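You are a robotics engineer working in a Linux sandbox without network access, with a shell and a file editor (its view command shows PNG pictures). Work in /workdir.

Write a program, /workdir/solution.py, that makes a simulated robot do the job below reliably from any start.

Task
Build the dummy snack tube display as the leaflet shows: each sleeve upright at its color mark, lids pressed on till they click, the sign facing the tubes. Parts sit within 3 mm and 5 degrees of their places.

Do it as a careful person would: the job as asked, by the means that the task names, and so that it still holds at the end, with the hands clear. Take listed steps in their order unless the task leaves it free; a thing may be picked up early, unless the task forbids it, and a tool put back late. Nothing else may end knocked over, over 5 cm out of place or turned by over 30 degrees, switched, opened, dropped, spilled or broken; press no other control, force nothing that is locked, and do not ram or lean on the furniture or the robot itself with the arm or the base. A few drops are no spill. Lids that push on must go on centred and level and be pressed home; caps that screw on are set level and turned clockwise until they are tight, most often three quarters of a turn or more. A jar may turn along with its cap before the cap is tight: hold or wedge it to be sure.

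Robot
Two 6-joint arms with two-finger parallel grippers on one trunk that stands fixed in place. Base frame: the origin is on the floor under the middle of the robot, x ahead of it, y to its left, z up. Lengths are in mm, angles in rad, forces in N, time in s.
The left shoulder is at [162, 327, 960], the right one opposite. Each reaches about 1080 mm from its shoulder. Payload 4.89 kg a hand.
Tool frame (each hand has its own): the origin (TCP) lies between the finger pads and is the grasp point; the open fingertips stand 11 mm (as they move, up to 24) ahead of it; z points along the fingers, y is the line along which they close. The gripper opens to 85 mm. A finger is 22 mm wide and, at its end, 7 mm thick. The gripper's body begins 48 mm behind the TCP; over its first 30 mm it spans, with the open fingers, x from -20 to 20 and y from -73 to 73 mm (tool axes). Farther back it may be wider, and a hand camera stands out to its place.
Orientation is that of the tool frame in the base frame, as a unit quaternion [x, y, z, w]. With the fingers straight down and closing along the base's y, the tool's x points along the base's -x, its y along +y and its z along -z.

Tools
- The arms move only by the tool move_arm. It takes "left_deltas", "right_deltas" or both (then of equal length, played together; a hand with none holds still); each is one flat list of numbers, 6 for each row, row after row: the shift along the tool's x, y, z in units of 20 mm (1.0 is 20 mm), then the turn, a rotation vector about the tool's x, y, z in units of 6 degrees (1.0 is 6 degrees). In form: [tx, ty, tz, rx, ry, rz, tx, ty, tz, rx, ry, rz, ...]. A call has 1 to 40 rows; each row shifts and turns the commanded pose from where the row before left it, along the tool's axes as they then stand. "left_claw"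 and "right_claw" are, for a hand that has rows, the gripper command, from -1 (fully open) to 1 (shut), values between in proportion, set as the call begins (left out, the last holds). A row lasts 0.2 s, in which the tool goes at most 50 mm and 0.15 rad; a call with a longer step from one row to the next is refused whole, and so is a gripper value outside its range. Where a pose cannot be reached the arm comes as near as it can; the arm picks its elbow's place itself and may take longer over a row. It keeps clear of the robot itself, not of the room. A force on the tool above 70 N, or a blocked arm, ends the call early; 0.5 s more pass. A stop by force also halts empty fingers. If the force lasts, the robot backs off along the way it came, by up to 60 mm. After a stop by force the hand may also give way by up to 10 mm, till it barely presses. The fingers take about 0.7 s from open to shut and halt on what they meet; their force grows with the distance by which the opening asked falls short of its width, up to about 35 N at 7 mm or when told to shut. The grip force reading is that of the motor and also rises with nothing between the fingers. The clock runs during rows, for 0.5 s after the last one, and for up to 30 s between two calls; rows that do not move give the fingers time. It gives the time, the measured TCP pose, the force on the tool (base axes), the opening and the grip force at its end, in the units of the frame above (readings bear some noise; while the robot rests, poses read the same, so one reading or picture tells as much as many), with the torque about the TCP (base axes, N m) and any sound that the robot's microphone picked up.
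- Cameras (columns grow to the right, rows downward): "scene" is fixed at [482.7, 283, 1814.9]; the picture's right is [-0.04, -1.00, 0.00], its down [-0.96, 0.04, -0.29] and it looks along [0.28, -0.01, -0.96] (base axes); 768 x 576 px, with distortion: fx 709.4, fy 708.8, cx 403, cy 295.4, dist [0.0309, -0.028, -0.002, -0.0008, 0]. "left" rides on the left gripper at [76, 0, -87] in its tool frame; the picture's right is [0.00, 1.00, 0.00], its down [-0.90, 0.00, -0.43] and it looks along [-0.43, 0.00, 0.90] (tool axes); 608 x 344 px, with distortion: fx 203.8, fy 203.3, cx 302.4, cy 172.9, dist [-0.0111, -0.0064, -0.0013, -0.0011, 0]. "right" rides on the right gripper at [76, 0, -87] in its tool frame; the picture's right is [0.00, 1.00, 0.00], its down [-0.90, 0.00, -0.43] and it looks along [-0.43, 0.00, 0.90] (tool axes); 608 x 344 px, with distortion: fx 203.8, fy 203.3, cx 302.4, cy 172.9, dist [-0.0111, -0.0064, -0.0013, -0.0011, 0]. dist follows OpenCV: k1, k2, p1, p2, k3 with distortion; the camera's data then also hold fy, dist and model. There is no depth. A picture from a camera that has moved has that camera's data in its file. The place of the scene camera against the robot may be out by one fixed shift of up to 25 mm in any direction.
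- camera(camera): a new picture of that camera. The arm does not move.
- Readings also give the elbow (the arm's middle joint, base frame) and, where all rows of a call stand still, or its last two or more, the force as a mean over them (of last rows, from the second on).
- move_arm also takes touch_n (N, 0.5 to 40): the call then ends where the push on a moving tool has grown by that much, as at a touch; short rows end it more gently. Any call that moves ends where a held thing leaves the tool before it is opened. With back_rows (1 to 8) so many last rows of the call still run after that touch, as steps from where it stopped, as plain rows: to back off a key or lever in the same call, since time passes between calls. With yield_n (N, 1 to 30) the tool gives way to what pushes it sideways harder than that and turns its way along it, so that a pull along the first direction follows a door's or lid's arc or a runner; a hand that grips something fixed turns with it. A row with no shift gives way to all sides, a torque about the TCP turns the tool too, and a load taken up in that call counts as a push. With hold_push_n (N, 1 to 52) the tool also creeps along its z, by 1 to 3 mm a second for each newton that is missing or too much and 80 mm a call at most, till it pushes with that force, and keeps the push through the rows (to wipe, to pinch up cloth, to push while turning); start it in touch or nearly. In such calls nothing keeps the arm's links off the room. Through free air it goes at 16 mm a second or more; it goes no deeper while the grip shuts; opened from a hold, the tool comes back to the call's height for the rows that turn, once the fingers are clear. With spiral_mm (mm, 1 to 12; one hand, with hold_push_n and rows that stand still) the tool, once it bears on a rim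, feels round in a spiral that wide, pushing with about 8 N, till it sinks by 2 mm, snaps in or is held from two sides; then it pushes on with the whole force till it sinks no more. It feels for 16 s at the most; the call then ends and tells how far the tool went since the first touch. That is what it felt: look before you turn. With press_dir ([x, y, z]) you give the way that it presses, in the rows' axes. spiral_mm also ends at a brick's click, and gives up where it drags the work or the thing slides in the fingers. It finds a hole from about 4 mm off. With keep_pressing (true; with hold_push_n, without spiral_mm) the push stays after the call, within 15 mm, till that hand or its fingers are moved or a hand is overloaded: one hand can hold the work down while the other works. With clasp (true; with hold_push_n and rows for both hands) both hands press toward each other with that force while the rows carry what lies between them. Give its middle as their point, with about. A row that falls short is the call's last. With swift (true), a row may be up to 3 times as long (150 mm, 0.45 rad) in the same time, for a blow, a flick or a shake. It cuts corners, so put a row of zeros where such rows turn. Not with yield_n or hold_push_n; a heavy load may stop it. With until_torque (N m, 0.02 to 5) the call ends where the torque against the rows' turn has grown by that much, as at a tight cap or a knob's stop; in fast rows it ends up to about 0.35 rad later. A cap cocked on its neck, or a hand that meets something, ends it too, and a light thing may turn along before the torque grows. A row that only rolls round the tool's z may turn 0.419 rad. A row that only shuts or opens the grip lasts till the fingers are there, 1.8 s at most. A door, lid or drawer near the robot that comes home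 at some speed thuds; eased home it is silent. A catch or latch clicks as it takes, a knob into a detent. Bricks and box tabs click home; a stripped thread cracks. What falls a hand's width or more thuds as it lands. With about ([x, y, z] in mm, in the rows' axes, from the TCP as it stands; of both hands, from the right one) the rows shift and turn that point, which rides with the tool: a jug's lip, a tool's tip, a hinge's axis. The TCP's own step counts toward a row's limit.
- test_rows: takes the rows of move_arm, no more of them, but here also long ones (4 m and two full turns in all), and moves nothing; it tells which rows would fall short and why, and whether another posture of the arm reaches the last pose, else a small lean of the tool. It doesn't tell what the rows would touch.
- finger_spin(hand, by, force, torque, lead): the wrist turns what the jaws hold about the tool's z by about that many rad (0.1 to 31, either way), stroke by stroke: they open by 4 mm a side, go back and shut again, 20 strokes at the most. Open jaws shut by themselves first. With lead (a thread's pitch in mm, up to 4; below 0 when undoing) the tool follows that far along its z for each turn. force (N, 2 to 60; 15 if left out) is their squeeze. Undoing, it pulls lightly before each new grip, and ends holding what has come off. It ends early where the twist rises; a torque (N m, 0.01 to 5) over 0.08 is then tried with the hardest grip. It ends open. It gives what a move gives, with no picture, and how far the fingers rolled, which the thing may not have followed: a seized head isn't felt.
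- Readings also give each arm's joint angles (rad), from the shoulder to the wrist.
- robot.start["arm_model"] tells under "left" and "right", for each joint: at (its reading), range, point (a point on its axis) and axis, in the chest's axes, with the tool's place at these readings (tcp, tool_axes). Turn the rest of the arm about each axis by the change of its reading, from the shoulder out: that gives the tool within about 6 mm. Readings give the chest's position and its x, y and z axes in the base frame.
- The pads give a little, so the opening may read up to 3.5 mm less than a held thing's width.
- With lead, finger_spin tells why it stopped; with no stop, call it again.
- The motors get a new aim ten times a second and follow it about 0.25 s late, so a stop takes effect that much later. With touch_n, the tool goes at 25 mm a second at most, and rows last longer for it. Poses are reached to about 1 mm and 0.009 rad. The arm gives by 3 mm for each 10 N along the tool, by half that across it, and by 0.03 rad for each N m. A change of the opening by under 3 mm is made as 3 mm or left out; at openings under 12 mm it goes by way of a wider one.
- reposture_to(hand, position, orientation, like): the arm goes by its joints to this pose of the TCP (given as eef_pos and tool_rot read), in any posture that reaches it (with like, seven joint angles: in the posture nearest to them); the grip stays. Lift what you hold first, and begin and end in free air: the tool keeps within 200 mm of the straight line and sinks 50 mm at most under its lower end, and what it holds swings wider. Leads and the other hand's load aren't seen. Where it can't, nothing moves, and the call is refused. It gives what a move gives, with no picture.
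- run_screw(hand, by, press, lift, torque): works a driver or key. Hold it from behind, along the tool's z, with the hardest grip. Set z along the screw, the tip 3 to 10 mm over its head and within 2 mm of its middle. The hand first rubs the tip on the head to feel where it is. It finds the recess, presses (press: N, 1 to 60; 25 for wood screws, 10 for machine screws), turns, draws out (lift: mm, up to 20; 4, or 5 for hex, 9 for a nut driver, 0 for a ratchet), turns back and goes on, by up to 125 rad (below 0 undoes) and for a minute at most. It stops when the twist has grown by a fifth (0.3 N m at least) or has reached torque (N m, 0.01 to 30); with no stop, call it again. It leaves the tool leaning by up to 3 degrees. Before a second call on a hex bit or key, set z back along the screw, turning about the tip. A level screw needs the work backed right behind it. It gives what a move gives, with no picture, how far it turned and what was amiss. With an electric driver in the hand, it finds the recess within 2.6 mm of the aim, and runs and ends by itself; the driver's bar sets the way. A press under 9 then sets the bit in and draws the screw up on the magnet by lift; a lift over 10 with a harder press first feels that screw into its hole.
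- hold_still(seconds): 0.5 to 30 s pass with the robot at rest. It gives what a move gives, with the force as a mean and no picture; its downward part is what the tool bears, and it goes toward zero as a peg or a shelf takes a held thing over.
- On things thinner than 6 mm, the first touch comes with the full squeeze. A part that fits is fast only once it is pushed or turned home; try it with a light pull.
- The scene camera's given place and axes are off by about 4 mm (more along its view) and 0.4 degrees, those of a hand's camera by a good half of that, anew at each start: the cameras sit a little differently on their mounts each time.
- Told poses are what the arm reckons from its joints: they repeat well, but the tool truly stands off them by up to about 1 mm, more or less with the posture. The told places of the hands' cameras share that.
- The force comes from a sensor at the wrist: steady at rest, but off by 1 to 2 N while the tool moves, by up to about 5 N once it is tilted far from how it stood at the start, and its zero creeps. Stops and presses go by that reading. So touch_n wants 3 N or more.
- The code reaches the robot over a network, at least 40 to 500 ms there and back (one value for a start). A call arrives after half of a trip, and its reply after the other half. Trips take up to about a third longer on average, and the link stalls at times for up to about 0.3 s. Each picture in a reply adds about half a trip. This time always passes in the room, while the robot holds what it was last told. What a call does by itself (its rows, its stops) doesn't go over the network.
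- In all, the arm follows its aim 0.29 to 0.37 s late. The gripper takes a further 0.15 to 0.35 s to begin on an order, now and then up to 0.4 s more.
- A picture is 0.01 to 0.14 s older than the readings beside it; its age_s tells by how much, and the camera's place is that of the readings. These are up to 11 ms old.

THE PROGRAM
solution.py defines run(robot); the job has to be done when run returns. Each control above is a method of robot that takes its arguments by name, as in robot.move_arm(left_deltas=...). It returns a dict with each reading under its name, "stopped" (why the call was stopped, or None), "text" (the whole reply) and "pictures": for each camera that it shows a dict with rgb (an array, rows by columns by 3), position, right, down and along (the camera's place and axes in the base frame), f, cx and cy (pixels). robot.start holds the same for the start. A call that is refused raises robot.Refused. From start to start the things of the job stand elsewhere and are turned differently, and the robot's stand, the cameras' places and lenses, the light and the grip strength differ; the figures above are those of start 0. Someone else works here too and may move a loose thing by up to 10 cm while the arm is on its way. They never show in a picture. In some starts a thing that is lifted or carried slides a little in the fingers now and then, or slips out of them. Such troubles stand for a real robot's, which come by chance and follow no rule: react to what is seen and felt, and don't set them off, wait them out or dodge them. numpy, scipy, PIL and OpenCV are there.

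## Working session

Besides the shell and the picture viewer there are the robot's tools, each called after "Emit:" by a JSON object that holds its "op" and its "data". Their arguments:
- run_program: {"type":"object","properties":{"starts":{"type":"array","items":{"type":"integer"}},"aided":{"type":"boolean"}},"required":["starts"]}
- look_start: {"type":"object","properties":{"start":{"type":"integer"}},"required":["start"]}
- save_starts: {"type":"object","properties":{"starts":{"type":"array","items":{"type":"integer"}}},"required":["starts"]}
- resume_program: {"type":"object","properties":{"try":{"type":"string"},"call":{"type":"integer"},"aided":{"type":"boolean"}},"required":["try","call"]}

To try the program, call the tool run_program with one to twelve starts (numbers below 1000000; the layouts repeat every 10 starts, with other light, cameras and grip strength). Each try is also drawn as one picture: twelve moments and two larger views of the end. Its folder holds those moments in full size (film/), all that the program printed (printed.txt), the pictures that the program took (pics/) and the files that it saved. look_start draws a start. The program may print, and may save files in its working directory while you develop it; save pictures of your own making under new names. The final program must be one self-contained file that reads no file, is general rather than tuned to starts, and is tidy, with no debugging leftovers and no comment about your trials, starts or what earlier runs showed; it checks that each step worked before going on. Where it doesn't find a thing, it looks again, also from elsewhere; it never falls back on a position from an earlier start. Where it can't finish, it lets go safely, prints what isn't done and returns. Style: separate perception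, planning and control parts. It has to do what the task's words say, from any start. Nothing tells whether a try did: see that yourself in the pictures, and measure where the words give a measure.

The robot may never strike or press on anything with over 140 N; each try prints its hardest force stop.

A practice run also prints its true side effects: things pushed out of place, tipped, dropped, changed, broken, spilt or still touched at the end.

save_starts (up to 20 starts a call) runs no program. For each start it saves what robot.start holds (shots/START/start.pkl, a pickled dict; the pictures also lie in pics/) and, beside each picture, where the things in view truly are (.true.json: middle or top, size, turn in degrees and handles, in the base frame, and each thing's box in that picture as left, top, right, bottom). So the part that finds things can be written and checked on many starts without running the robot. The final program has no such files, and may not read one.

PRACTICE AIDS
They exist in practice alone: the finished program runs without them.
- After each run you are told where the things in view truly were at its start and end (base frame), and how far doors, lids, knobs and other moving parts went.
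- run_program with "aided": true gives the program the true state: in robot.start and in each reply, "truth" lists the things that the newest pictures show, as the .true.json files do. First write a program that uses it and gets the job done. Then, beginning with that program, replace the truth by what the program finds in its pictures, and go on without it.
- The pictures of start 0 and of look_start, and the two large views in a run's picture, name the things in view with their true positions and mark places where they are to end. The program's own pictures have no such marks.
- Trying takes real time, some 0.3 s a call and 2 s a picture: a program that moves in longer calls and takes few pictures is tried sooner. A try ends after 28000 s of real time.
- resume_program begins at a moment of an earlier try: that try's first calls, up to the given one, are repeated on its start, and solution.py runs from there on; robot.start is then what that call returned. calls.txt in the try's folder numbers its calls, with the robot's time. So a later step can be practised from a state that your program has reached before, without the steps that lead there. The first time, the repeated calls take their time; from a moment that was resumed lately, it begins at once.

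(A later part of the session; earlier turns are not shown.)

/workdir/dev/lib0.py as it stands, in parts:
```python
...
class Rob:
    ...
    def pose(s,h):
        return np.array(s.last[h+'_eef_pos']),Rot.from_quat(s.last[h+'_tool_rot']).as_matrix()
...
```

View /workdir/tmp/m.png

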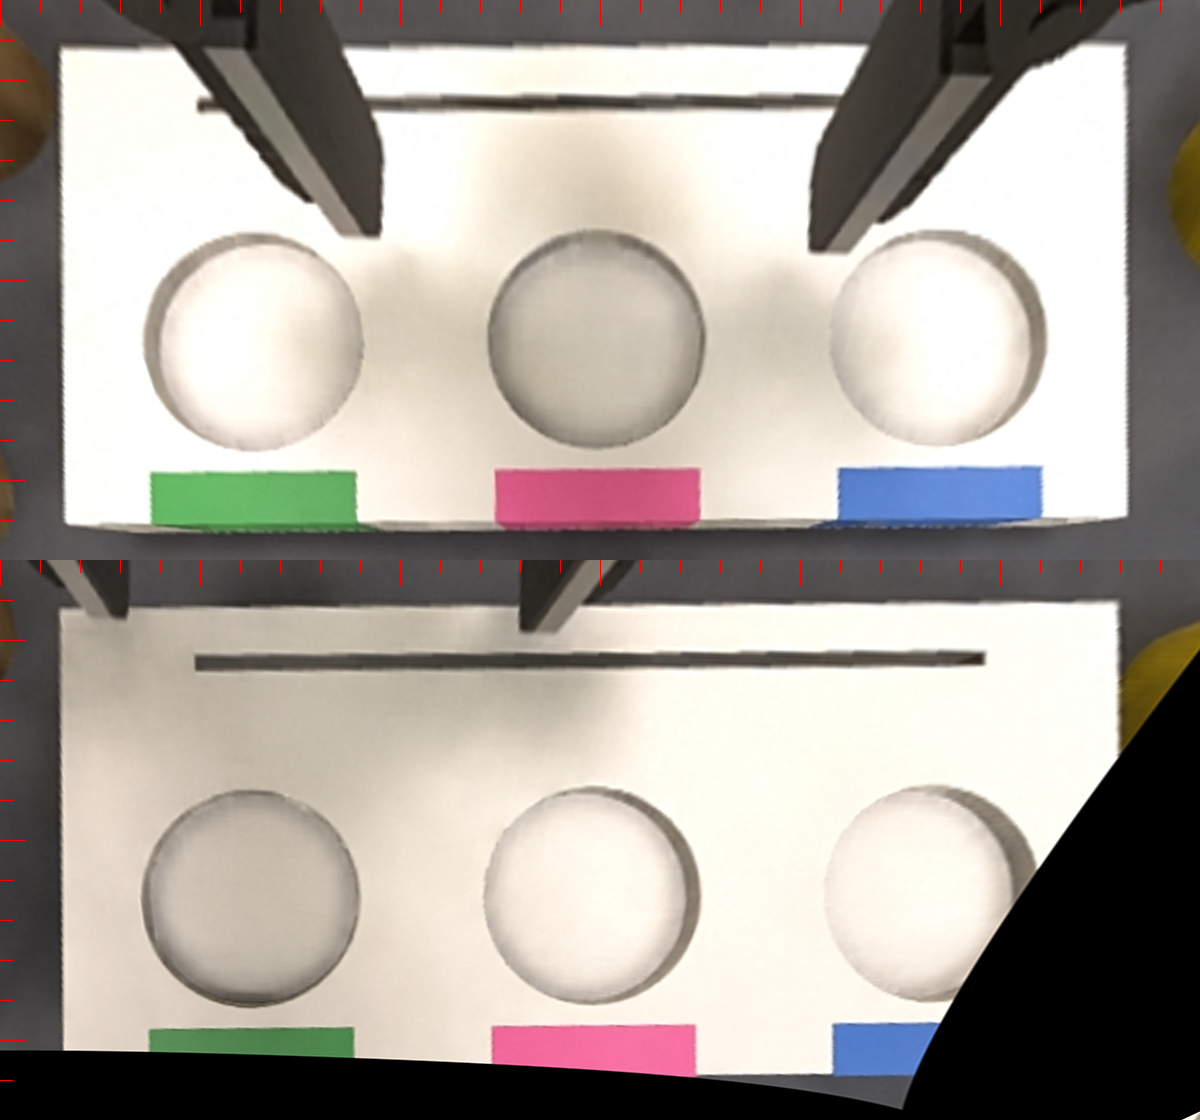

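```bash
cd /workdir/dev; cat > p0_head.py <<'EOF'
"""Builds the snack tube display: weights, cores, sleeves, lids, then the sign.

The file has five parts: the model of the things, perception, planning, control and the job.
Lengths are in mm, angles in rad, forces in N, places in the robot's base frame.
"""
import math
from dataclasses import dataclass, field

import cv2
import numpy as np
from scipy.spatial.transform import Rotation

# ======================================================================================
# The things
# ======================================================================================

UP = np.array([0.0, 0.0, 1.0])
NOMINAL_TABLE_Z = 740.0
COLORS = ("green", "pink", "blue")

STAND_HALF = (135.0, 60.0)
STAND_HEIGHT = 22.0
POCKET_X = {"green": -87.0, "pink": 0.0, "blue": 87.0}
POCKET_Y, POCKET_RADIUS, POCKET_DEPTH = -14.0, 27.7, 6.0
MARK_HALF, MARK_Y = 26.0, -46.0
SLOT_Y, SLOT_HALF, SLOT_DEPTH = 46.0, (101.0, 2.0), 18.0

SIGN_HALF, SIGN_HEIGHT, SIGN_THICKNESS = 100.0, 180.0, 3.0
REST_HALF, REST_HEIGHT, REST_FLOOR = (60.0, 28.0), 21.0, 5.0
LEAFLET_DEPTH, LEAFLET_HEIGHT = 190.0, 268.0

DISC_HEIGHT, KNOB_RADIUS = 8.0, 11.0


@dataclass(frozen=True)
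class Shape:
    """A round part: its size, where and how hard it is gripped, and how it joins the display."""
    radius: float
    height: float
    grip_width: float
    tip_height: float       # of the fingertips over the part's foot
    squeeze: float          # how far the opening asked falls short of the width
    seat: float             # of its foot over the pocket's floor, once it is home
    entry: float            # the same, where it first meets what it goes on


SHAPES = {
    "weight": Shape(27.0, 29.0, 22.0, 9.5, 22.0, 0.0, POCKET_DEPTH),
    "core": Shape(24.0, 83.0, 48.0, 52.0, 20.0, DISC_HEIGHT, 29.0),
    "sleeve": Shape(27.0, 86.0, 54.0, 56.0, 7.0, DISC_HEIGHT, DISC_HEIGHT + 83.0),
    "lid": Shape(29.5, 15.0, 59.0, 2.0, 7.0, DISC_HEIGHT + 74.0, DISC_HEIGHT + 86.0),
}


def wrap(angle):
    return (angle + np.pi) % (2 * np.pi) - np.pi


def unit(v):
    return v / np.maximum(np.linalg.norm(v, axis=-1, keepdims=True), 1e-9)


def heading(angle):
    return np.array([math.cos(angle), math.sin(angle), 0.0])


def turn_z(angle):
    c, s = math.cos(angle), math.sin(angle)
    return np.array([[c, -s, 0.0], [s, c, 0.0], [0.0, 0.0, 1.0]])


def turn(vector):
    return Rotation.from_rotvec(vector).as_matrix()


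@dataclass(frozen=True, eq=False)
class Frame:
    """A place and its axes (the columns of R)."""
    p: np.ndarray
    R: np.ndarray = field(default_factory=lambda: np.eye(3))

    def __matmul__(self, other):
        return Frame(self.p + self.R @ other.p, self.R @ other.R)

    def inverse(self):
        return Frame(-self.R.T @ self.p, self.R.T)

    def to_world(self, points):
        return np.asarray(points, float) @ self.R.T + self.p

    def to_local(self, points):
        return (np.asarray(points, float) - self.p) @ self.R

    def shifted(self, by):
        return Frame(self.p + by, self.R)

    @property
    def yaw(self):
        return math.atan2(self.R[1, 0], self.R[0, 0])

    @property
    def tilt(self):
        return math.acos(np.clip(self.R[2, 2], -1, 1))


def standing(x, y, z, yaw=0.0):
    return Frame(np.array([x, y, z], float), turn_z(yaw))


def fingertip_reach(opening):
    """How far the fingertips stand ahead of the TCP; they swing on a parallel linkage."""
    return math.sqrt(57.5 ** 2 - (opening / 2 - 5.7) ** 2) - 33.0


def hand_balls(opening):
    """The hand as balls (x, y, z, radius) in the tool frame."""
    half, tip = opening / 2, fingertip_reach(opening)
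    balls = []
    for side in (-1, 1):
        for x in (-7.0, 0.0, 7.0):
            balls += [(x, side * (half + 3.7), tip - back, 4.0) for back in (4, 11, 18, 26)]
        for x in (-6.0, 6.0):
            balls += [(x, side * (half + 8), tip - 27, 7.5), (x, side * (half + 10), tip - 40, 9.5),
                      (x, side * (half + 22), tip - 51, 9.5)]
        for share in (0.3, 0.65, 1.0):
            z = (tip - 51) * (1 - share) - 84 * share
            balls += [(x, side * ((half + 22) * (1 - share) + 52 * share), z, 12.0) for x in (-8.0, 8.0)]
        balls += [(0.0, side * 22, -82.0, 22.0)]
    balls += [(0.0, 0.0, -105.0, 41.0), (0.0, 0.0, -140.0, 46.0)]
    balls += [(82.0, 0.0, -97.0, 22.0), (55.0, 0.0, -112.0, 12.0)]
    balls += [(-48.0, y, z, 22.0) for y in (-15.0, 15.0) for z in (-112.0, -132.0)]
    return np.array(balls)

EOF
cat > p2_plan.py <<'EOF'

# ======================================================================================
# Planning
# ======================================================================================

FLIP = np.diag([-1.0, 1.0, -1.0])


def tool_frames(poses):
    """Places and axes for rows of (x, y, z, yaw, lean, roll).

    With all angles zero the fingers point down and the hand's camera looks along +x. The lean
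    is about the closing line: above zero it lowers the camera, below zero it raises it.
    """
    poses = np.atleast_2d(poses)
    axes = Rotation.from_euler("ZYX", poses[:, 3:] * [1, -1, 1]).as_matrix() @ FLIP
    return poses[:, :3], axes


def tool_frame(place, yaw, lean=0.0, roll=0.0):
    places, axes = tool_frames(np.r_[place, yaw, lean, roll])
    return Frame(places[0], axes[0])


def tool_pose(frame):
    return np.r_[frame.p, Rotation.from_matrix(frame.R @ FLIP).as_euler("ZYX") * [1, -1, 1]]


class Arm:
    """Kinematics of one arm in its elbow-up posture; the left arm mirrors the right one."""

    def __init__(self, name, start):
        model = start["arm_model"][name]
        point, axis = np.array(model["point"]), np.array(model["axis"])
        across = axis[1]
        wrist = point[6] + axis[6] * ((point[5] - point[6]) @ axis[6])

        def span(a, b):
            return np.linalg.norm(b - a - across * ((b - a) @ across))

        self.name = name
        self.mount = np.array(start["chest position"]) + point[0]
        self.mirror = np.array([1.0, -np.sign(point[0][1]), 1.0])
        self.upper, self.fore = span(point[1], point[3]), span(point[3], point[4])
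        self.offset = abs((wrist - point[0]) @ across)
        self.link = np.linalg.norm(wrist - point[5])
        self.tool = np.linalg.norm(np.array(model["tcp"]) - wrist)
        self.roll_limit = model["range"][6][1]

    def solve(self, places, axes):
        """For each pose: the reach to spare (mm; below zero it fails), the last joint, the links."""
        z, x = axes[:, :, 2] * self.mirror, axes[:, :, 0] * self.mirror
        wrist = (places - self.mount) * self.mirror - self.tool * z
        far = np.maximum(np.hypot(wrist[:, 0], wrist[:, 1]), self.offset + 1)
        swing = np.arctan2(wrist[:, 1], wrist[:, 0]) - np.arcsin(self.offset / far)
        out = np.stack([np.cos(swing), np.sin(swing), 0 * swing], 1)
        across = np.cross(UP, out)
        link = unit(np.cross(z, across))
        knee = wrist - self.link * link
        hinge = knee - self.offset * across
        r, h = (hinge * out).sum(1), hinge[:, 2]
        span = np.hypot(r, h)
        bend = np.arccos(np.clip((span ** 2 + self.upper ** 2 - self.fore ** 2) / (2 * span * self.upper), -1, 1))
        rise = np.arctan2(h, r) + bend
        elbow = self.upper * (np.cos(rise)[:, None] * out + np.sin(rise)[:, None] * UP)
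        roll = np.arctan2(-(np.cross(z, link) * x).sum(1), -(link * x).sum(1))
        spare = np.minimum.reduce([
            self.upper + self.fore - 4.0 - span, span - 230.0, r - 120.0,
            500 * (self.roll_limit - 0.07 - np.abs(roll)),
            500 * (0.85 - np.abs((z * across).sum(1))),
            500 * (1.3 - np.abs(swing))])
        links = np.stack([wrist + 55 * z, wrist, knee, hinge, 0.75 * hinge + 0.25 * elbow,
                          0.5 * (hinge + elbow), 0.25 * hinge + 0.75 * elbow, elbow], 1)
        return spare, roll, links * self.mirror + self.mount

    def spare(self, frames):
        return self.solve(np.array([f.p for f in frames]), np.array([f.R for f in frames]))[0].min()

    def to_polar(self, pose):
        """(distance, bearing, z, yaw, lean, roll) about the mount, the yaw as the wrist can reach it."""
        dx, dy = pose[:2] - self.mount[:2]
        distance, bearing = math.hypot(dx, dy), math.atan2(dy, dx)
        roll = self.solve(*tool_frames(pose))[1][0]
        middle = bearing - self.mirror[1] * roll
        return np.r_[distance, bearing, pose[2], middle + wrap(pose[3] - middle), pose[4:]]

    def from_polar(self, polar):
        poses = np.array(np.atleast_2d(polar), float)
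        distance, bearing = poses[:, 0].copy(), poses[:, 1].copy()
        poses[:, 0] = self.mount[0] + distance * np.cos(bearing)
        poses[:, 1] = self.mount[1] + distance * np.sin(bearing)
        return poses


LINK_RADII = np.array([50.0, 66.0, 66.0, 66.0, 50.0, 50.0, 50.0, 75.0])


class Obstacles:
    """Upright cylinders, boxes and the leaflet's slope, as a signed distance."""

    def __init__(self):
        self.cylinders, self.boxes, self.slopes = [], [], []

    def add_cylinder(self, foot, radius, height):
        self.cylinders.append((foot[0], foot[1], radius, foot[2] + height))

    def add_box(self, frame, half):
        self.boxes.append((frame, np.array(half, float)))

    def add_slope(self, frame, half_width):
        self.slopes.append((frame, half_width))

    def distance(self, points):
        best = np.full(points.shape[:-1], 1e3)
        for x, y, radius, top in self.cylinders:
            side, over = np.hypot(points[..., 0] - x, points[..., 1] - y) - radius, points[..., 2] - top
            best = np.minimum(best, np.hypot(np.maximum(side, 0), np.maximum(over, 0))
                              + np.minimum(np.maximum(side, over), 0))
        for frame, half in self.boxes:
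            gap = np.abs(frame.to_local(points)) - half
            best = np.minimum(best, np.linalg.norm(np.maximum(gap, 0), axis=-1) + np.minimum(gap.max(-1), 0))
        for frame, half_width in self.slopes:
            local = frame.to_local(points)
            face = local[..., 1:] @ unit(np.array([-LEAFLET_HEIGHT, LEAFLET_DEPTH]))
            best = np.minimum(best, np.maximum.reduce([
                face, np.abs(local[..., 0]) - half_width, local[..., 2] - LEAFLET_HEIGHT]))
        return best


def part_balls(kind):
    """A part as balls in its own frame, whose origin is the middle of its foot."""
    if kind == "sign":
        return np.array([(x, 0.0, z, 5.0) for x in np.linspace(-95, 95, 9) for z in (5, 45, 90, 135, 175)])
    shape = SHAPES[kind]
    r = shape.radius - 5
    levels = np.linspace(5, shape.height - 5, 4) if shape.height > 40 else [5.0]
    return np.array([(r * math.cos(a), r * math.sin(a), z, 5.5)
                     for a in np.arange(10) * np.pi / 5 for z in levels] + [(0, 0, 5, 5.5)])


class Planner:
    """Checks poses and finds ways for one arm among the obstacles."""

    def __init__(self, arm, obstacles, table_z):
        self.arm, self.obstacles, self.table_z = arm, obstacles, table_z

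    def clearance(self, places, axes, balls):
        """The least gap of the given tool-frame balls and of the arm's links, for each pose."""
        links = self.arm.solve(places, axes)[2]
        centres = np.einsum("nij,bj->nbi", axes, balls[:, :3]) + places[:, None]
        gaps = self.obstacles.distance(centres) - balls[:, 3]
        link_gaps = np.minimum(self.obstacles.distance(links), links[..., 2] - self.table_z) - LINK_RADII
        return np.minimum(gaps.min(1), link_gaps.min(1))

    def rate(self, frames, balls):
        """The reach to spare and the clearance over some tool frames."""
        places, axes = np.array([f.p for f in frames]), np.array([f.R for f in frames])
        spare = self.arm.solve(places, axes)[0].min()
        return spare, (self.clearance(places, axes, balls).min() if spare >= 0 else -1e3)

    def _sample(self, corners, step):
        pieces = [corners[0][None]]
        for a, b in zip(corners, corners[1:]):
            change = np.abs(b - a)
            length = max(np.linalg.norm([change[0], change[1] * max(a[0], b[0]), change[2]]), 200 * change[3:].max())
            count = math.ceil(length / step)
            if length > 0.01:
                pieces.append(a + (b - a) * (np.arange(1, count + 1) / count)[:, None])
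        return self.arm.from_polar(np.vstack(pieces))

    def _within_reach(self, polar):
        polar = polar.copy()
        for _ in range(40):
            if self.arm.solve(*tool_frames(self.arm.from_polar(polar)))[0][0] >= 0 or polar[0] < 600:
                break
            polar[0] -= 8.0
        return polar

    def _is_free(self, corners, balls, margin):
        poses = self._sample(corners, 14.0)
        places, axes = tool_frames(poses)
        spare, roll, _ = self.arm.solve(places, axes)
        if spare.min() < min(0.0, spare[0] - 0.5) or np.abs(np.diff(roll, prepend=roll[0])).max() > 1:
            return False
        gaps = self.clearance(places, axes, balls)
        gone = np.r_[0, np.cumsum(np.linalg.norm(np.diff(places, axis=0), axis=1))]
        needed = np.minimum.reduce([np.full(len(gaps), margin), gaps[0] - 1 + 0.1 * gone,
                                    gaps[-1] - 1 + 0.1 * (gone[-1] - gone)])
        return bool((gaps >= needed).all())

    def way(self, start, goal, balls, margin=18.0, keep_low=False):
        """Corners of a free way between two tool frames, or None.

        With keep_low it prefers going round things to going over them, so that a part
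        that slips out has not far to fall.
        """
        a, b = self.arm.to_polar(tool_pose(start)), self.arm.to_polar(tool_pose(goal))
        options = []
        levels = np.arange(max(a[2], b[2]), self.table_z + 520, 25.0)
        for level in np.r_[levels, max(a[2], b[2])]:
            over_a, over_b = a.copy(), b.copy()
            over_a[2] = over_b[2] = level
            options.append((level, over_a, over_b, None))
        for level, over_a, over_b, _ in list(options):
            options.append((level + (30 if keep_low else 110), over_a, over_b, 480.0))
        for _, over_a, over_b, inside in sorted(options, key=lambda option: option[0]):
            over_a, over_b = self._within_reach(over_a), self._within_reach(over_b)
            corners = [a, over_a, over_b, b]
            if inside:
                corners[2:2] = [np.r_[min(inside, over_a[0]), over_a[1:]], np.r_[min(inside, over_b[0]), over_b[1:]]]
            if self._is_free(corners, balls, margin):
                return corners
        return None

    def frames_along(self, corners, step):
        return [Frame(p, R) for p, R in zip(*tool_frames(self._sample(corners, step)[1:]))] \
            if np.ptp(np.array(corners), axis=0).max() > 0.02 else []

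EOF
cat > t_kin.py <<'EOF'
import pickle
exec(open('/workdir/dev/p0_head.py').read()); exec(open('/workdir/dev/p2_plan.py').read())
np.set_printoptions(precision=2,suppress=True,linewidth=200)
for s in (0,7):
    st=pickle.load(open(f'/workdir/shots/{s}/start.pkl','rb'))
    for h in ('left','right'):
        A=Arm(h,st); print(A.mount,A.upper,A.fore,A.offset,A.link,A.tool)
        f=Frame(np.array(st[h+'_eef_pos']),Rotation.from_quat(st[h+'_tool_rot']).as_matrix())
        sp,roll,l=A.solve(f.p[None],f.R[None]); print(sp,roll,st[h+'_joint angles'][6],l[0,-1],st[h+'_elbow'],A.to_polar(tool_pose(f)))
A=Arm('left',st)
for z in (760,820,860,920,960):
  out=[]
  for lean in (0,10,20,25,30,35,40,45):
    row=[]
    for sg in (1,-1):
        best=0
        for yaw in np.radians(np.arange(-180,180,3)):
            r=np.arange(800,1120,2.); P=np.stack([60+r,420+0*r,z+0*r,yaw+0*r,sg*np.radians(lean)+0*r,0*r],1)
            ok=A.solve(*tool_frames(P))[0]>0
            if ok.any(): best=max(best,r[ok].max())
        row.append(int(best))
    out.append((lean,*row))
  print(z,out)
L=pickle.load(open('/workdir/runs/003_start0/log.pkl','rb'))
EOF
python3 t_kin.py
```

```text
[ 60.2 419.7 960.1] 424.97025316270776 392.0163373772869 133.9757749540841 99.96373556196288 242.10871256040755
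[184.53] [-0.83] -0.829 [   2.82  357.05 1376.49] [8.1, 353.1, 1375.8] [ 426.1     0.51 1089.9     0.     -0.      0.  ]
[  60.2 -420.3  960.1] 425.03386157450876 391.9973081712407 134.02865434785284 100.03157910317586 242.13992757639235
[169.42] [0.52] 0.52 [ 204.15 -337.69 1351.39] [200.0, -331.0, 1350.9] [ 666.67    0.72 1047.2     0.     -0.      0.  ]
[ 60.1 420.  959.9] 425.0484553386415 392.0205351056253 133.94398141455005 99.97210768325242 241.98644475317082
[190.08] [0.45] 0.452 [ 180.55  361.38 1363.29] [178.0, 355.0, 1362.9] [ 635.31   -0.67 1059.4     0.     -0.      0.  ]
[  60.1 -420.   959.9] 424.9836360525443 391.95840308682676 133.9896890678388 99.91735131217662 242.02504146515818
[229.09] [-0.59] -0.593 [  30.58 -400.04 1383.39] [34.0, -393.8, 1383.9] [ 469.04   -0.3  1066.6     0.      0.      0.  ]
760 [(0, 920, 920), (10, 962, 962), (20, 998, 998), (25, 1014, 1014), (30, 1028, 1028), (35, 1042, 1042), (40, 1052, 1052), (45, 1058, 1058)]
820 [(0, 916, 916), (10, 958, 958), (20, 998, 998), (25, 1014, 1014), (30, 1030, 1030), (35, 1044, 1044), (40, 1054, 1054), (45, 1064, 1064)]
860 [(0, 910, 910), (10, 954, 954), (20, 994, 994), (25, 1012, 1012), (30, 1028, 1028), (35, 1042, 1042), (40, 1054, 1054), (45, 1064, 1064)]
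920 [(0, 896, 896), (10, 942, 942), (20, 984, 984), (25, 1004, 1004), (30, 1022, 1022), (35, 1036, 1036), (40, 1050, 1050), (45, 1062, 1062)]
960 [(0, 886, 886), (10, 932, 932), (20, 976, 976), (25, 996, 996), (30, 1014, 1014), (35, 1030, 1030), (40, 1046, 1046), (45, 1058, 1058)]
```

```bash
cd /workdir/dev; cat > p3_ctl.py <<'EOF'

# ======================================================================================
# Control
# ======================================================================================

class Trouble(Exception):
    """A step did not go as planned."""


class Lost(Trouble):
    """The held part has left the fingers."""


class Hand:
    """Moves one hand and keeps its readings."""

    def __init__(self, rig, name):
        self.rig, self.name = rig, name
        self.arm = Arm(name, rig.robot.start)
        self.aim = self.frame
        self.asked = 85.0

    def _reading(self, key):
        return self.rig.readings[f"{self.name}_{key}"]

    @property
    def frame(self):
        return Frame(np.array(self._reading("eef_pos"), float),
                     Rotation.from_quat(self._reading("tool_rot")).as_matrix())

    @property
    def force(self):
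        return np.array(self._reading("contact_force"), float)

    @property
    def torque(self):
        return np.array(self._reading("torque"), float)

    @property
    def opening(self):
        return float(self._reading("width"))

    def _call(self, rows, **options):
        options[f"{self.name}_deltas"] = [float(v) for v in np.ravel(rows)]
        self.rig.readings = self.rig.robot.move_arm(**options)
        DBG.call(self, rows, options)
        return self.rig.readings["stopped"]

    def follow(self, frames, rest=0, **options):
        """Runs through tool frames, one a row. Returns why it stopped early, or None."""
        rows = []
        for frame in frames:
            step = self.aim.inverse() @ frame
            rows.append(np.r_[step.p / 20, Rotation.from_matrix(step.R).as_rotvec() / math.radians(6)])
            self.aim = frame
        rows += [np.zeros(6)] * rest
        for first in range(0, len(rows), 40):
            stopped = self._call(rows[first:first + 40], **options)
            if stopped:
                self.aim = self.frame
                return stopped
        if np.linalg.norm(self.aim.p - self.frame.p) > 4 or "hold_push_n" in options:
            self.aim = self.frame
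        return None

    def line(self, goal, step=25.0, **options):
        """Goes straight to a tool frame."""
        start = self.aim
        spin = Rotation.from_matrix(start.R.T @ goal.R).as_rotvec()
        count = max(1, math.ceil(np.linalg.norm(goal.p - start.p) / step), math.ceil(np.linalg.norm(spin) / 0.1))
        shares = np.arange(1, count + 1) / count
        return self.follow([Frame(start.p + s * (goal.p - start.p), start.R @ turn(s * spin)) for s in shares],
                           **options)

    def settle(self, goal, tolerance=0.25):
        """Brings the measured pose onto a nearby goal, in free air."""
        for _ in range(3):
            now = self.frame
            shift, twist = goal.p - now.p, goal.R @ now.R.T
            if np.linalg.norm(shift) < tolerance and Rotation.from_matrix(twist).magnitude() < 0.003:
                break
            stopped = self.line(Frame(self.aim.p + shift, twist @ self.aim.R), step=6.0, rest=2)
            if stopped:
                return stopped
        return None

    def grip(self, opening):
        """Sets the fingers' opening and waits for them."""
        self.asked = float(np.clip(opening, 0, 85))
        self._call(np.zeros((3, 6)), **{f"{self.name}_claw": 1 - self.asked / 42.5})
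        return self.opening

    def picture(self):
        return self.rig.robot.camera(camera=self.name)["pictures"][self.name]


class Rig:
    """The robot: its newest readings and its two hands."""

    def __init__(self, robot):
        self.robot, self.readings = robot, robot.start
        self.hands = {name: Hand(self, name) for name in ("left", "right")}

EOF
cat > dbg.py <<'EOF'

import pickle, time
np.set_printoptions(precision=2, suppress=True, linewidth=220)
class DBG:
    log=[]; verbose=True
    @staticmethod
    def call(h,rows,options):
        if not DBG.verbose: return
        r=h.rig.readings
        o={k:(round(v,2) if isinstance(v,float) else v) for k,v in options.items() if 'deltas' not in k}
        extra=[l for l in r['text'].split('\n') if not l.startswith(('left_','right_','chest','time_s','left joints','right joints'))]
        e=Rotation.from_matrix(h.frame.R@h.aim.R.T).as_rotvec()*1000
        print(f"   . {r['time_s']} {h.name[0]} n{len(rows)} {o} p{h.frame.p} e{h.frame.p-h.aim.p} r{e.round(0)} F{h.force} T{h.torque} w{h.opening} g{h._reading('gripper_force')}",(r['stopped'] or '')[:150],extra or '')
    @staticmethod
    def keep(tag,cam,reply,readings,**info):
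        p=dict(reply['pictures'][cam]); p['rgb']=cv2.imencode('.png',np.asarray(p['rgb']),[cv2.IMWRITE_PNG_COMPRESSION,1])[1]
        DBG.log.append(dict(tag=tag,cam=cam,pic=p,truth=reply.get('truth'),readings={k:v for k,v in readings.items() if k not in('pictures','text','truth')},**info))
    @staticmethod
    def save():
        pickle.dump(DBG.log,open('log.pkl','wb'))
EOF
cat > e2.py <<'EOF'

def grasp_frame(kind, foot, yaw, lean):
    shape = SHAPES[kind]
    axes = tool_frame(np.zeros(3), yaw, lean).R
    tip = fingertip_reach(shape.grip_width)
    if shape.height > 40:
        pad, height = np.array([0, 0, tip - 15.0]), shape.tip_height + 15.0
    else:
        pad = np.array([13.0 * lean, 0, tip])
        height = shape.tip_height + (11 - abs(pad[0])) * abs(math.sin(lean))
    return Frame(foot + height * UP - axes @ pad, axes)

def load_balls(kind, grip):
    b = part_balls(kind).copy(); b[:, :3] = grip.to_world(b[:, :3]); return b

class X:
    def __init__(s, robot):
        s.robot=robot; s.rig=Rig(robot); s.things=[]; s.tz=740.; s.stand=None; s.leaflet=None; s.rest=None
        s.absorb(robot.start['truth'])
    def absorb(s,T):
        s.T=T
        for t in T:
            c=np.array(t['centre']); n=t['name']; yaw=math.radians(t['yaw'])
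            if n=='display stand': s.stand=standing(c[0],c[1],s.tz,yaw)
            elif n=='leaflet': pass
            elif n=='sign rest': s.rest=standing(c[0],c[1],s.tz,yaw-np.pi/2)
            else:
                kind=n.split()[-1]; col=n.split()[0] if kind=='sleeve' else None
                foot=np.r_[c[:2],t['foot_top_z'][0]]
                same=[x for x in s.things if x['kind']==kind and x['col']==col]
                mx=1 if kind in('sleeve','sign') else 3
                near=sorted(same,key=lambda x:np.linalg.norm(x['foot']-foot))
                if near and (np.linalg.norm(near[0]['foot']-foot)<30 or len(same)>=mx):
                    x=near[0]
                    if np.linalg.norm(near[0]['foot']-foot)>=30:
                        cands=[y for y in near if not y['placed'] and not any(u['name']==n and np.linalg.norm(np.array(u['centre'][:2])-y['foot'][:2])<30 for u in T)]
                        held=[y for y in same if y.get('held')]
                        if held: x=held[0]
                        elif cands: x=cands[0]; print('MOVED',n,x['foot'],'->',foot)
                    x.update(foot=foot,yaw=yaw,tilt=t['tilt'])
                else: s.things.append(dict(kind=kind,col=col,foot=foot,yaw=yaw,tilt=t['tilt'],placed=False))
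    def pic(s,cam,tag,**info):
        r=s.robot.camera(camera=cam); DBG.keep(tag,cam,r,s.rig.readings,**info); s.absorb(r['truth']); return r
    def planner(s,h,skip=()):
        o=Obstacles()
        for t in s.things:
            if any(t is k for k in skip): continue
            if t['kind']=='sign': o.add_box(standing(*t['foot'][:2],t['foot'][2]+90,t['yaw']),(100,6,90))
            else: o.add_cylinder(t['foot'],SHAPES[t['kind']].radius,SHAPES[t['kind']].height)
        o.add_box(s.stand.shifted(11*UP),(135,60,11))
        if s.rest: o.add_box(s.rest.shifted(10*UP),(60,28,11))
        if s.stand.p[1]>0: o.add_slope(standing(1015,365,740,-np.pi/2),330)
        else: o.add_slope(standing(1015*.8,-700,740,-np.pi/2-.9),330) if False else None
        return Planner(h.arm,o,s.tz)
    def travel(s,h,goal,skip=(),load=None,rest=2,margin=18):
        balls=hand_balls(h.opening)
        if load is not None: balls=np.vstack([balls,load])
        P=s.planner(h,skip); w=P.way(h.aim,goal,balls,margin)
        if w is None: raise Trouble('no way')
        st=h.follow(P.frames_along(w,28 if load is not None else 40),rest=rest)
        if st: raise Trouble(st)
    def pocket(s,col): return s.stand.to_world([POCKET_X[col],POCKET_Y,STAND_HEIGHT-POCKET_DEPTH])
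    def plan(s,h,t,col):
        sh=SHAPES[t['kind']]; P=s.planner(h,[t]); op=min(85,sh.grip_width+24); best=None
        below=[x for x in s.things if x['placed']==col]
        P2=s.planner(h,[t]+below)
        for lean in np.radians([0,-12,-20,-27,-34,20,30,-42,40]):
            picks=[];puts=[]
            for yaw in np.radians(np.arange(-180,180,10)):
                g=grasp_frame(t['kind'],t['foot'],yaw,lean)
                sp,cl=P.rate([g,g.shifted(25*UP),g.shifted(55*UP)],hand_balls(op))
                if sp>3 and cl>5: picks.append((min(cl,25)+min(sp,15)*.5-3*abs(h.arm.solve(g.p[None],g.R[None])[1][0]),yaw))
                g=grasp_frame(t['kind'],s.pocket(col)+sh.seat*UP,yaw,lean)
                hb=hand_balls(sh.grip_width+12)
                sp,cl=P2.rate([g,g.shifted((sh.entry-sh.seat+30)*UP)],hb[hb[:,2]<0] if t['kind']=='weight' else hb)
                if sp>3 and cl>3: puts.append((min(cl,20)+min(sp,15)*.5-3*abs(h.arm.solve(g.p[None],g.R[None])[1][0]),yaw))
            if picks and puts: return lean,max(picks)[1],max(puts)[1]
        raise Trouble('no grasp')
    def part(s,h,t,col):
        kind=t['kind']; sh=SHAPES[kind]; print('==',kind,col,t['foot'])
        op=min(85,sh.grip_width+24)
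        for k in range(3):
            lean,y1,y2=s.plan(h,t,col); f0=t['foot'].copy()
            g=grasp_frame(kind,t['foot'],y1,lean); print('plan',np.degrees([lean,y1,y2]))
            s.travel(h,g.shifted(55*UP)); s.pic(h.name,'pick_'+kind)
            if np.linalg.norm(t['foot']-f0)<3: break
        h.grip(op)
        h.line(g,touch_n=8,rest=1); s.pic(h.name,'around_'+kind)
        h.grip(sh.grip_width-sh.squeeze); s.pic(h.name,'grip_'+kind); t['held']=True
        grip=h.frame.inverse()@Frame(t['foot'].copy())
        st=h.line(h.aim.shifted(35*UP),step=12,rest=2); s.pic(h.name,'lift_'+kind)
        def inhand():
            print('   inhand',h.frame.to_local(t['foot'])-grip.p,'tilt',t['tilt'])
        inhand()
        if st: raise Trouble(st)
        goal=grasp_frame(kind,s.pocket(col)+(sh.entry+14)*UP,y2,lean)
        s.travel(h,goal,[t],load_balls(kind,grip),margin=12); s.pic(h.name,'over_'+kind,col=col); inhand()
        below=[x for x in s.things if x['placed']==col]
        tgt=s.pocket(col)
        seat=grasp_frame(kind,tgt+sh.seat*UP,y2,lean)
        h.settle(seat.shifted((sh.entry-sh.seat+4)*UP))
        h.line(seat.shifted(-3*UP),step=3,touch_n=5)
        print('   above seat',h.frame.p[2]-seat.p[2])
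        d=[float(v) for v in h.frame.R.T@-UP]
        if kind=='lid':
            s.pic(h.name,'touch_'+kind,col=col)
            for F in (10,20,30):
                h.follow([],rest=8,hold_push_n=F,press_dir=d); print('   above seat',h.frame.p[2]-seat.p[2])
        elif h.frame.p[2]-seat.p[2]>3:
            h.follow([],rest=5,hold_push_n=9,spiral_mm=4,press_dir=d)
            print('   above seat',h.frame.p-seat.p)
            h.line(Frame(np.r_[h.frame.p[:2],seat.p[2]-3],seat.R),step=5,touch_n=7)
            print('   above seat',h.frame.p-seat.p)
        h.grip(sh.grip_width+12); t['held']=False
        h.line(h.aim.shifted(55*UP),rest=2); h.grip(85); s.pic(h.name,'after_'+kind,col=col)
        t['placed']=col; print('   result',s.stand.to_local(t['foot']),t['tilt'])

def run(robot):
    s=X(robot)
    try:
        main=min(s.rig.hands.values(),key=lambda h:np.linalg.norm(h.arm.mount-s.stand.p)); other=[h for h in s.rig.hands.values() if h is not main][0]
        for h in (other,main):
            b=-0.6*h.arm.mirror[1]
            s.travel(h,tool_frame(h.arm.mount+380*heading(b)+140*UP,0))
        s.pic('scene','parked')
        h=main; c=s.stand.p+22*UP; b=math.atan2(*(c-h.arm.mount)[1::-1])
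        for yaw,lean,z in ((0,0,150),(1.57,0,150),(-1.57,0,150),(-1.57,-.4,110),(0,-.4,110),(0,.25,110),(0.8,0,70),(2.6,0,100)):
            f=tool_frame(np.zeros(3),b+yaw,lean); cam=f.to_world([76,0,-87]); d=f.R@np.array([-.2,0,.98]); 
            k=(z+cam[2])/-d[2]; g=Frame(c-k*d-cam,f.R)
            try:
                if s.planner(h).rate([g],hand_balls(85))[1]<15: continue
                s.travel(h,g); s.pic(h.name,'cal')
            except Trouble as e: print(e)
        for kind in ('weight','core','sleeve','lid'):
            for col in COLORS:
                ts=[t for t in s.things if t['kind']==kind and not t['placed'] and t['col'] in(None,col)]
                s.part(h,ts[0],col)
            s.pic('scene','stage')
    except Trouble as e:
        print('TROUBLE',e); s.pic(h.name,'trouble'); s.pic('scene','trouble')
    finally:
        DBG.save()
EOF
cat p0_head.py p2_plan.py p3_ctl.py dbg.py e2.py > ../solution.py; python3 -c "import ast;ast.parse(open('/workdir/solution.py').read())"
```

```text
(no output)
```

Emit:
{"op": "run_program", "data": {"starts": [0], "aided": true}}

```text
start 0: the program crashed; ended at 14 s after 6 calls; force stops 0; side effects: none; picture: runs/004_start0/film.png
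truly, at the start (base frame, mm): display stand middle [809.0, 293.0, 751.0], turned -88.0 degrees; ballast weight middle [704.0, 99.0, 754.0], turned -179.0 degrees; wooden core middle [752.0, 489.0, 781.0], turned -59.0 degrees; green sleeve middle [754.0, 579.0, 783.0], turned 65.0 degrees; ballast weight middle [944.0, 350.0, 754.0], turned -56.0 degrees; wooden core middle [664.0, 391.0, 781.0], turned 46.0 degrees; pink sleeve middle [843.0, 582.0, 783.0], turned 11.0 degrees; ballast weight middle [680.0, 253.0, 754.0], turned 141.0 degrees; wooden core middle [870.0, 480.0, 781.0], turned 95.0 degrees; blue sleeve middle [668.0, 620.0, 783.0], turned -111.0 degrees; display sign middle [830.0, -108.0, 835.0], turned -162.0 degrees; tube lid middle [673.0, -7.0, 747.0], turned 149.0 degrees; tube lid middle [857.0, 92.0, 747.0], turned 74.0 degrees; tube lid middle [975.0, 64.0, 747.0], turned 166.0 degrees; sign rest middle [829.0, -105.0, 750.0], turned -72.0 degrees
truly, at the end (base frame, mm): display stand middle [809.0, 293.0, 751.0], turned -88.0 degrees; ballast weight middle [704.0, 99.0, 754.0], turned -179.0 degrees; wooden core middle [752.0, 489.0, 781.0], turned -59.0 degrees; green sleeve middle [754.0, 579.0, 783.0], turned 65.0 degrees; ballast weight middle [944.0, 350.0, 754.0], turned -56.0 degrees; wooden core middle [664.0, 391.0, 781.0], turned 46.0 degrees; pink sleeve middle [843.0, 582.0, 783.0], turned 11.0 degrees; ballast weight middle [680.0, 253.0, 754.0], turned 141.0 degrees; wooden core middle [870.0, 480.0, 781.0], turned 95.0 degrees; blue sleeve middle [668.0, 620.0, 783.0], turned -111.0 degrees; display sign middle [830.0, -108.0, 835.0], turned -162.0 degrees; tube lid middle [673.0, -7.0, 747.0], turned 149.0 degrees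; tube lid middle [857.0, 92.0, 747.0], turned 74.0 degrees; tube lid middle [975.0, 64.0, 747.0], turned 166.0 degrees; leaflet middle [1111.0, 369.0, 873.0], turned -87.0 degrees; sign rest middle [829.0, -105.0, 750.0], turned -72.0 degrees
   . 6.3 r n28 {} p[ 373.4 -633.8 1099.5] e[-0.43  1.06 -0.6 ] r[ 2.  0. -0.] F[ 0.1  0.1 -0.4] T[-0.01  0.04  0.02] w85.2 g0.1  
   . 8.1 l n5 {} p[ 373.7  634.2 1100.3] e[-0.13 -0.06  0.2 ] r[ 0.  0. -0.] F[0.2 0.2 0. ] T[-0.04  0.06  0.  ] w85.2 g0.1  
   . 14.2 l n26 {} p[835.4 288.2 912.2] e[-0.85 -0.19  0.2 ] r[ 0.  2. -1.] F[ 0.7 -0.6  0.1] T[0.1  0.1  0.02] w85.2 g0.2  
Traceback (most recent call last):
  File "solution.py", line 606, in run
    s.travel(h,g); s.pic(h.name,'cal')
    ~~~~~~~~^^^^^
  File "solution.py", line 534, in travel
    st=h.follow(P.frames_along(w,28 if load is not None else 40),rest=rest)
  File "solution.py", line 409, in follow
    stopped = self._call(rows[first:first + 40], **options)
  File "solution.py", line 396, in _call
    self.rig.readings = self.rig.robot.move_arm(**options)
                        ~~~~~~~~~~~~~~~~~~~~~~~^^^^^^^^^^^
Refused: row 1 steps farther than a row can; nothing moved
```

```bash
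cd /workdir/dev; python3 - <<'EOF'
s=open('p2_plan.py').read()
s=s.replace("""            length = max(np.linalg.norm([change[0], change[1] * max(a[0], b[0]), change[2]]), 200 * change[3:].max())
            count = math.ceil(length / step)
            if length > 0.01:
""","""            length = np.linalg.norm([change[0], change[1] * max(a[0], b[0]), change[2]])
            count = math.ceil(max(length / step, np.linalg.norm(change[3:]) / 0.125) - 1e-3)
            if count:
""")
s=s.replace("""        return [Frame(p, R) for p, R in zip(*tool_frames(self._sample(corners, step)[1:]))] \\
            if np.ptp(np.array(corners), axis=0).max() > 0.02 else []
""","""        return [Frame(p, R) for p, R in zip(*tool_frames(self._sample(corners, step)))][1:]
""")
open('p2_plan.py','w').write(s)
EOF
cat p0_head.py p2_plan.py p3_ctl.py dbg.py e2.py > ../solution.py
```

```text
(no output)
```

Emit:
{"op": "run_program", "data": {"starts": [0], "aided": true}}

```text
start 0: the program crashed; ended at 356 s after 204 calls; force stops 0; side effects: tubes lid0 is still touched; picture: runs/005_start0/film.png
truly, at the start (base frame, mm): display stand middle [809.0, 293.0, 751.0], turned -88.0 degrees; ballast weight middle [704.0, 99.0, 754.0], turned -179.0 degrees; wooden core middle [752.0, 489.0, 781.0], turned -59.0 degrees; green sleeve middle [754.0, 579.0, 783.0], turned 65.0 degrees; ballast weight middle [944.0, 350.0, 754.0], turned -56.0 degrees; wooden core middle [664.0, 391.0, 781.0], turned 46.0 degrees; pink sleeve middle [843.0, 582.0, 783.0], turned 11.0 degrees; ballast weight middle [680.0, 253.0, 754.0], turned 141.0 degrees; wooden core middle [870.0, 480.0, 781.0], turned 95.0 degrees; blue sleeve middle [668.0, 620.0, 783.0], turned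 -111.0 degrees; display sign middle [830.0, -108.0, 835.0], turned -162.0 degrees; tube lid middle [673.0, -7.0, 747.0], turned 149.0 degrees; tube lid middle [857.0, 92.0, 747.0], turned 74.0 degrees; tube lid middle [975.0, 64.0, 747.0], turned 166.0 degrees; sign rest middle [829.0, -105.0, 750.0], turned -72.0 degrees
truly, at the end (base frame, mm): display stand middle [809.0, 293.0, 751.0], turned -88.0 degrees; ballast weight middle [792.0, 380.0, 772.0], turned -148.0 degrees; wooden core middle [793.0, 380.0, 808.0], turned -98.0 degrees; green sleeve middle [793.0, 380.0, 810.0], turned 86.0 degrees; ballast weight middle [794.0, 292.0, 772.0], turned -36.0 degrees; wooden core middle [795.0, 292.0, 808.0], turned 7.0 degrees; pink sleeve middle [795.0, 292.0, 810.0], turned 31.0 degrees; ballast weight middle [799.0, 205.0, 772.0], turned 141.0 degrees; wooden core middle [799.0, 204.0, 808.0], turned 85.0 degrees; blue sleeve middle [799.0, 204.0, 810.0], turned 174.0 degrees; display sign middle [830.0, -108.0, 835.0], turned -162.0 degrees; tube lid middle [672.0, -8.0, 783.0], turned 149.0 degrees; tube lid middle [857.0, 92.0, 747.0], turned 74.0 degrees; tube lid middle [975.0, 64.0, 747.0], turned 166.0 degrees; sign rest middle [829.0, -105.0, 750.0], turned -72.0 degrees; mold panel middle [818.0, -371.0, 773.0], turned 0.0 degrees
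 842.4] e[-0.8  -0.3   4.99] r[ 6. -0.  7.] F[ 0.2  1.  -0.9] T[0.02 0.1  0.  ] w51.6 g18.0 stopped in row 2 (left hand): the force on the tool changed by as much as was asked; the commanded pose now lies on the row's line, as far along as th ["stopped in row 2 (left hand): the force on the tool changed by as much as was asked; the commanded pose now lies on the row's line, as far along as the tool got"]
   above seat [ 2.56 -2.36  1.99]
   . 339.6 l n3 {'left_claw': -0.55} p[800.8 202.2 842.5] e[ 0.2 -1.   0.1] r[-9. -1. -0.] F[ 0.2 -0.3 -0.3] T[ 0.03  0.03 -0.01] w66.0 g0.1  
   . 341.3 l n5 {} p[800.4 202.2 897.8] e[-0.2 -1.   0.4] r[-9. -1. -0.] F[-0.3 -0.3 -0.6] T[ 0.01 -0.04 -0.02] w66.0 g0.1  
   . 343.0 l n3 {'left_claw': -1.0} p[800.5 202.2 897.8] e[-0.1 -1.   0.4] r[-9. -1. -0.] F[-0.1 -0.2 -0.4] T[ 0.   -0.01 -0.02] w85.2 g0.1  
   result [ 88.6 -13.1  27. ] 0
== lid green [673.  -7. 740.]
plan [  0. -20.  30.]
   . 346.5 l n12 {} p[672.7  -8.2 818.1] e[-0.3  -1.2   1.76] r[-4.  1.  1.] F[ 0.3 -0.7  0.6] T[ 0.08  0.06 -0.01] w85.2 g0.1  
   . 348.0 l n3 {'left_claw': -0.95} p[672.7  -8.1 818.1] e[-0.3  -1.1   1.76] r[-4.  1.  1.] F[ 0.5 -0.6  0.8] T[0.08 0.08 0.  ] w85.2 g0.0  
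   . 351.1 l n4 {'touch_n': 8} p[672.8  -8.1 763.5] e[-0.2  -1.1   2.16] r[-4.  1.  1.] F[-0.2 -0.8  0. ] T[ 0.1  -0.03 -0.01] w85.2 g0.0  
   . 353.6 l n3 {'left_claw': -0.22} p[672.3  -8.  763.5] e[-0.7  -1.    2.16] r[-4.  1.  1.] F[ 0.1 -1.2  0.1] T[ 0.15  0.01 -0.01] w58.0 g20.1  
   . 355.5 l n5 {} p[672.2  -8.2 798.7] e[-0.8  -1.2   2.36] r[-4.  1.  1.] F[ 0.6 -0.6  0.3] T[ 0.08  0.1  -0.01] w58.0 g21.1  
   inhand [-0.03  0.22  0.2 ] tilt 0
Traceback (most recent call last):
  File "solution.py", line 610, in run
    s.part(h,ts[0],col)
    ~~~~~~^^^^^^^^^^^^^
  File "solution.py", line 570, in part
    s.travel(h,goal,[t],load_balls(kind,grip),margin=12); s.pic(h.name,'over_'+kind,col=col); inhand()
    ~~~~~~~~^^^^^^^^^^^^^^^^^^^^^^^^^^^^^^^^^^^^^^^^^^^^
  File "solution.py", line 531, in travel
    P=s.planner(h,skip); w=P.way(h.aim,goal,balls,margin)
  File "solution.py", line 522, in planner
    else: o.add_cylinder(t['foot'],SHAPES[t['kind']].radius,SHAPES[t['kind']].height)
                                   ~~~~~~^^^^^^^^^^^
KeyError: 'panel'
```

```bash
cd /workdir; cat > dev/show.sh <<'EOF'
sed -e 's/stopped in row \([0-9]*\) ([a-z]* hand): the force on the tool changed.*/TOUCH/' -e "s/'//g" -e 's/  */ /g' -e 's/press_dir: [^}]*//' $1/printed.txt
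EOF
bash dev/show.sh runs/005_start0 | grep -E "==|above|hold_push|result|inhand|plan|TOUCH" | cut -c1-330 | head -90
```

```text
== weight green [704. 99. 740.]
plan [ 0. -20. 10.]
 inhand [0.11 0.6 0.1 ] tilt 0
 inhand [ 0.35 0.38 -0.4 ] tilt 0
 . 63.2 l n5 {touch_n: 5} p[791.5 379.8 792.3] e[-0.47 0.34 5.54] r[ 4. -4. 4.] F[-0.1 -0.7 -1.5] T[ 0.11 -0.01 0. ] w22.0 g35.0 TOUCH
 above seat 2.5447818971929337
 result [-87.54 -13.95 18. ] 0
== weight pink [944. 350. 740.]
plan [0. 0. 0.]
 inhand [0.34 0.93 0.1 ] tilt 0
 inhand [0.2 0. 0.5] tilt 0
 . 89.3 l n5 {touch_n: 5} p[795.1 292.3 791.9] e[ 0.09 -0.21 5.14] r[-2. 2. -4.] F[ 0.8 -0.6 -1.7] T[0.06 0.12 0. ] w21.6 g34.6 TOUCH
 above seat 2.1447818971929564
 result [ 0.51 -14.03 18. ] 0
== weight blue [680. 253. 740.]
plan [ 0. 0. -10.]
 inhand [ 0.4 -0.2 0. ] tilt 0
 inhand [-0.16 0.18 -0.5 ] tilt 0
 . 114.8 l n5 {touch_n: 5} p[798.4 206. 791.7] e[0.36 0.44 4.94] r[4. 2. 2.] F[-0.8 -0.6 -1.2] T[ 0.04 -0.1 0. ] w21.6 g35.2 TOUCH
 above seat 1.9447818971930246
 result [ 86.56 -14.03 18. ] 0
== core green [752. 489. 740.]
plan [ 0. 50. 10.]
 inhand [ 0.31 -0.26 0.1 ] tilt 0
 inhand [ 0.56 -0.26 0.6 ] tilt 0
 . 142.8 l n10 {touch_n: 5} p[792.3 379.7 839.3] e[0.33 0.24 4.79] r[-6. -1. 2.] F[ 0.5 -0.2 0.5] T[0.01 0.01 0.01] w47.6 g34.8 TOUCH
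 above seat 1.7898174649909606
 result [-87.54 -13.95 27. ] 0
== core pink [664. 391. 740.]
plan [ 0. 10. -30.]
 inhand [-0.63 0.09 -0.3 ] tilt 0
 inhand [-0.15 0.06 -0.6 ] tilt 0
 . 169.7 l n10 {touch_n: 5} p[794.6 292.4 840.6] e[-0.41 -0.11 6.09] r[ 2. 1. -3.] F[-0.3 -0.6 1. ] T[ 0.05 -0.03 -0.01] w47.6 g35.1 TOUCH
 above seat 3.089817464991029
 . 187.1 l n5 {hold_push_n: 9, spiral_mm: 4, } p[794.9 292. 840.2] e[ 0.3 -0.4 -0.4] r[ 0. -6. 19.] F[1.4 1.7 7.4] T[-0.06 -0.06 0.06] w47.6 g35.2 [the left tool went since the first touch: [0.4, -0.5, -0.4]]
 above seat [-0.11 -0.51 2.69]
 . 188.3 l n2 {touch_n: 7} p[794.5 292.1 840.2] e[-0.4 0.1 5.69] r[ 2. -7. 12.] F[ 1.1 -0.3 1. ] T[ 0.01 -0.08 0.01] w47.6 g34.2 TOUCH
 above seat [-0.51 -0.41 2.69]
 result [ 0.48 -15.03 27. ] 0
== core blue [870. 480. 740.]
plan [ 0. -10. -30.]
 inhand [-0.28 0.15 -0.3 ] tilt 0
 inhand [0.09 0.33 0.2 ] tilt 0
 . 217.6 l n10 {touch_n: 5} p[797.2 204.9 839.4] e[-0.84 -0.66 4.89] r[-2. 9. -5.] F[ 0.1 -0.3 0.6] T[ 0.04 -0.02 0.01] w47.6 g34.8 TOUCH
 above seat 1.8898174649909834
 result [ 87.53 -15.06 27. ] 0
== sleeve green [754. 579. 740.]
plan [ 0. 20. 40.]
 inhand [ 1.06 0.6 -0.2 ] tilt 0
 inhand [ 0.77 -0.12 -0. ] tilt 0
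 . 250.9 l n30 {touch_n: 5} p[791.9 378.8 843.4] e[-0.07 -0.66 5.99] r[-1. -4. 9.] F[ 0.5 -0.5 0.8] T[0.06 0.02 0.01] w54.0 g23.8 TOUCH
 above seat 2.9906375248683617
 result [-87.51 -12.95 27. ] 0
== sleeve pink [843. 582. 740.]
plan [ 0. 20. 40.]
 inhand [ 0.07 -0.32 -0.2 ] tilt 0
 inhand [-0.79 0.63 0.5 ] tilt 0
 . 284.1 l n31 {touch_n: 5} p[795.7 292.9 843.3] e[0.69 0.39 5.89] r[-2. -1. -4.] F[-0.4 -0.5 0.6] T[ 0.06 -0.04 0.01] w53.2 g23.8 TOUCH
 above seat 2.890637524868339
 result [ 0.51 -14.03 27. ] 0
== sleeve blue [668. 620. 740.]
plan [ 0. 30. -40.]
 inhand [-0.13 -0.25 -0.8 ] tilt 0
 inhand [-0.11 0.57 -0.7 ] tilt 0
 . 319.1 l n30 {touch_n: 5} p[798. 205.4 845.8] e[-0.04 -0.16 8.39] r[2. 6. 2.] F[-0.6 -0.3 0.7] T[ 0.03 -0.08 -0.01] w53.6 g23.8 TOUCH
 above seat 5.390637524868339
 . 336.4 l n5 {hold_push_n: 9, spiral_mm: 4, } p[801.4 203.5 843.6] e[ 3.4 -1.9 -2.2] r[ 9. -5. 23.] F[-1. 3. 4.9] T[ 0.16 -0.03 0.04] w52.0 g18.2 [the left tool went since the first touch: [3.6, -2.0, -2.0]]
 above seat [ 3.36 -2.06 3.19]
 . 337.6 l n2 {touch_n: 7} p[800.6 203.2 842.4] e[-0.8 -0.3 4.99] r[ 6. -0. 7.] F[ 0.2 1. -0.9] T[0.02 0.1 0. ] w51.6 g18.0 TOUCH
 above seat [ 2.56 -2.36 1.99]
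 result [ 88.6 -13.1 27. ] 0
== lid green [673. -7. 740.]
plan [ 0. -20. 30.]
 inhand [-0.03 0.22 0.2 ] tilt 0
 s.travel(h,goal,[t],load_balls(kind,grip),margin=12); s.pic(h.name,over_+kind,col=col); inhand()
 P=s.planner(h,skip); w=P.way(h.aim,goal,balls,margin)
 File "solution.py", line 522, in planner
```

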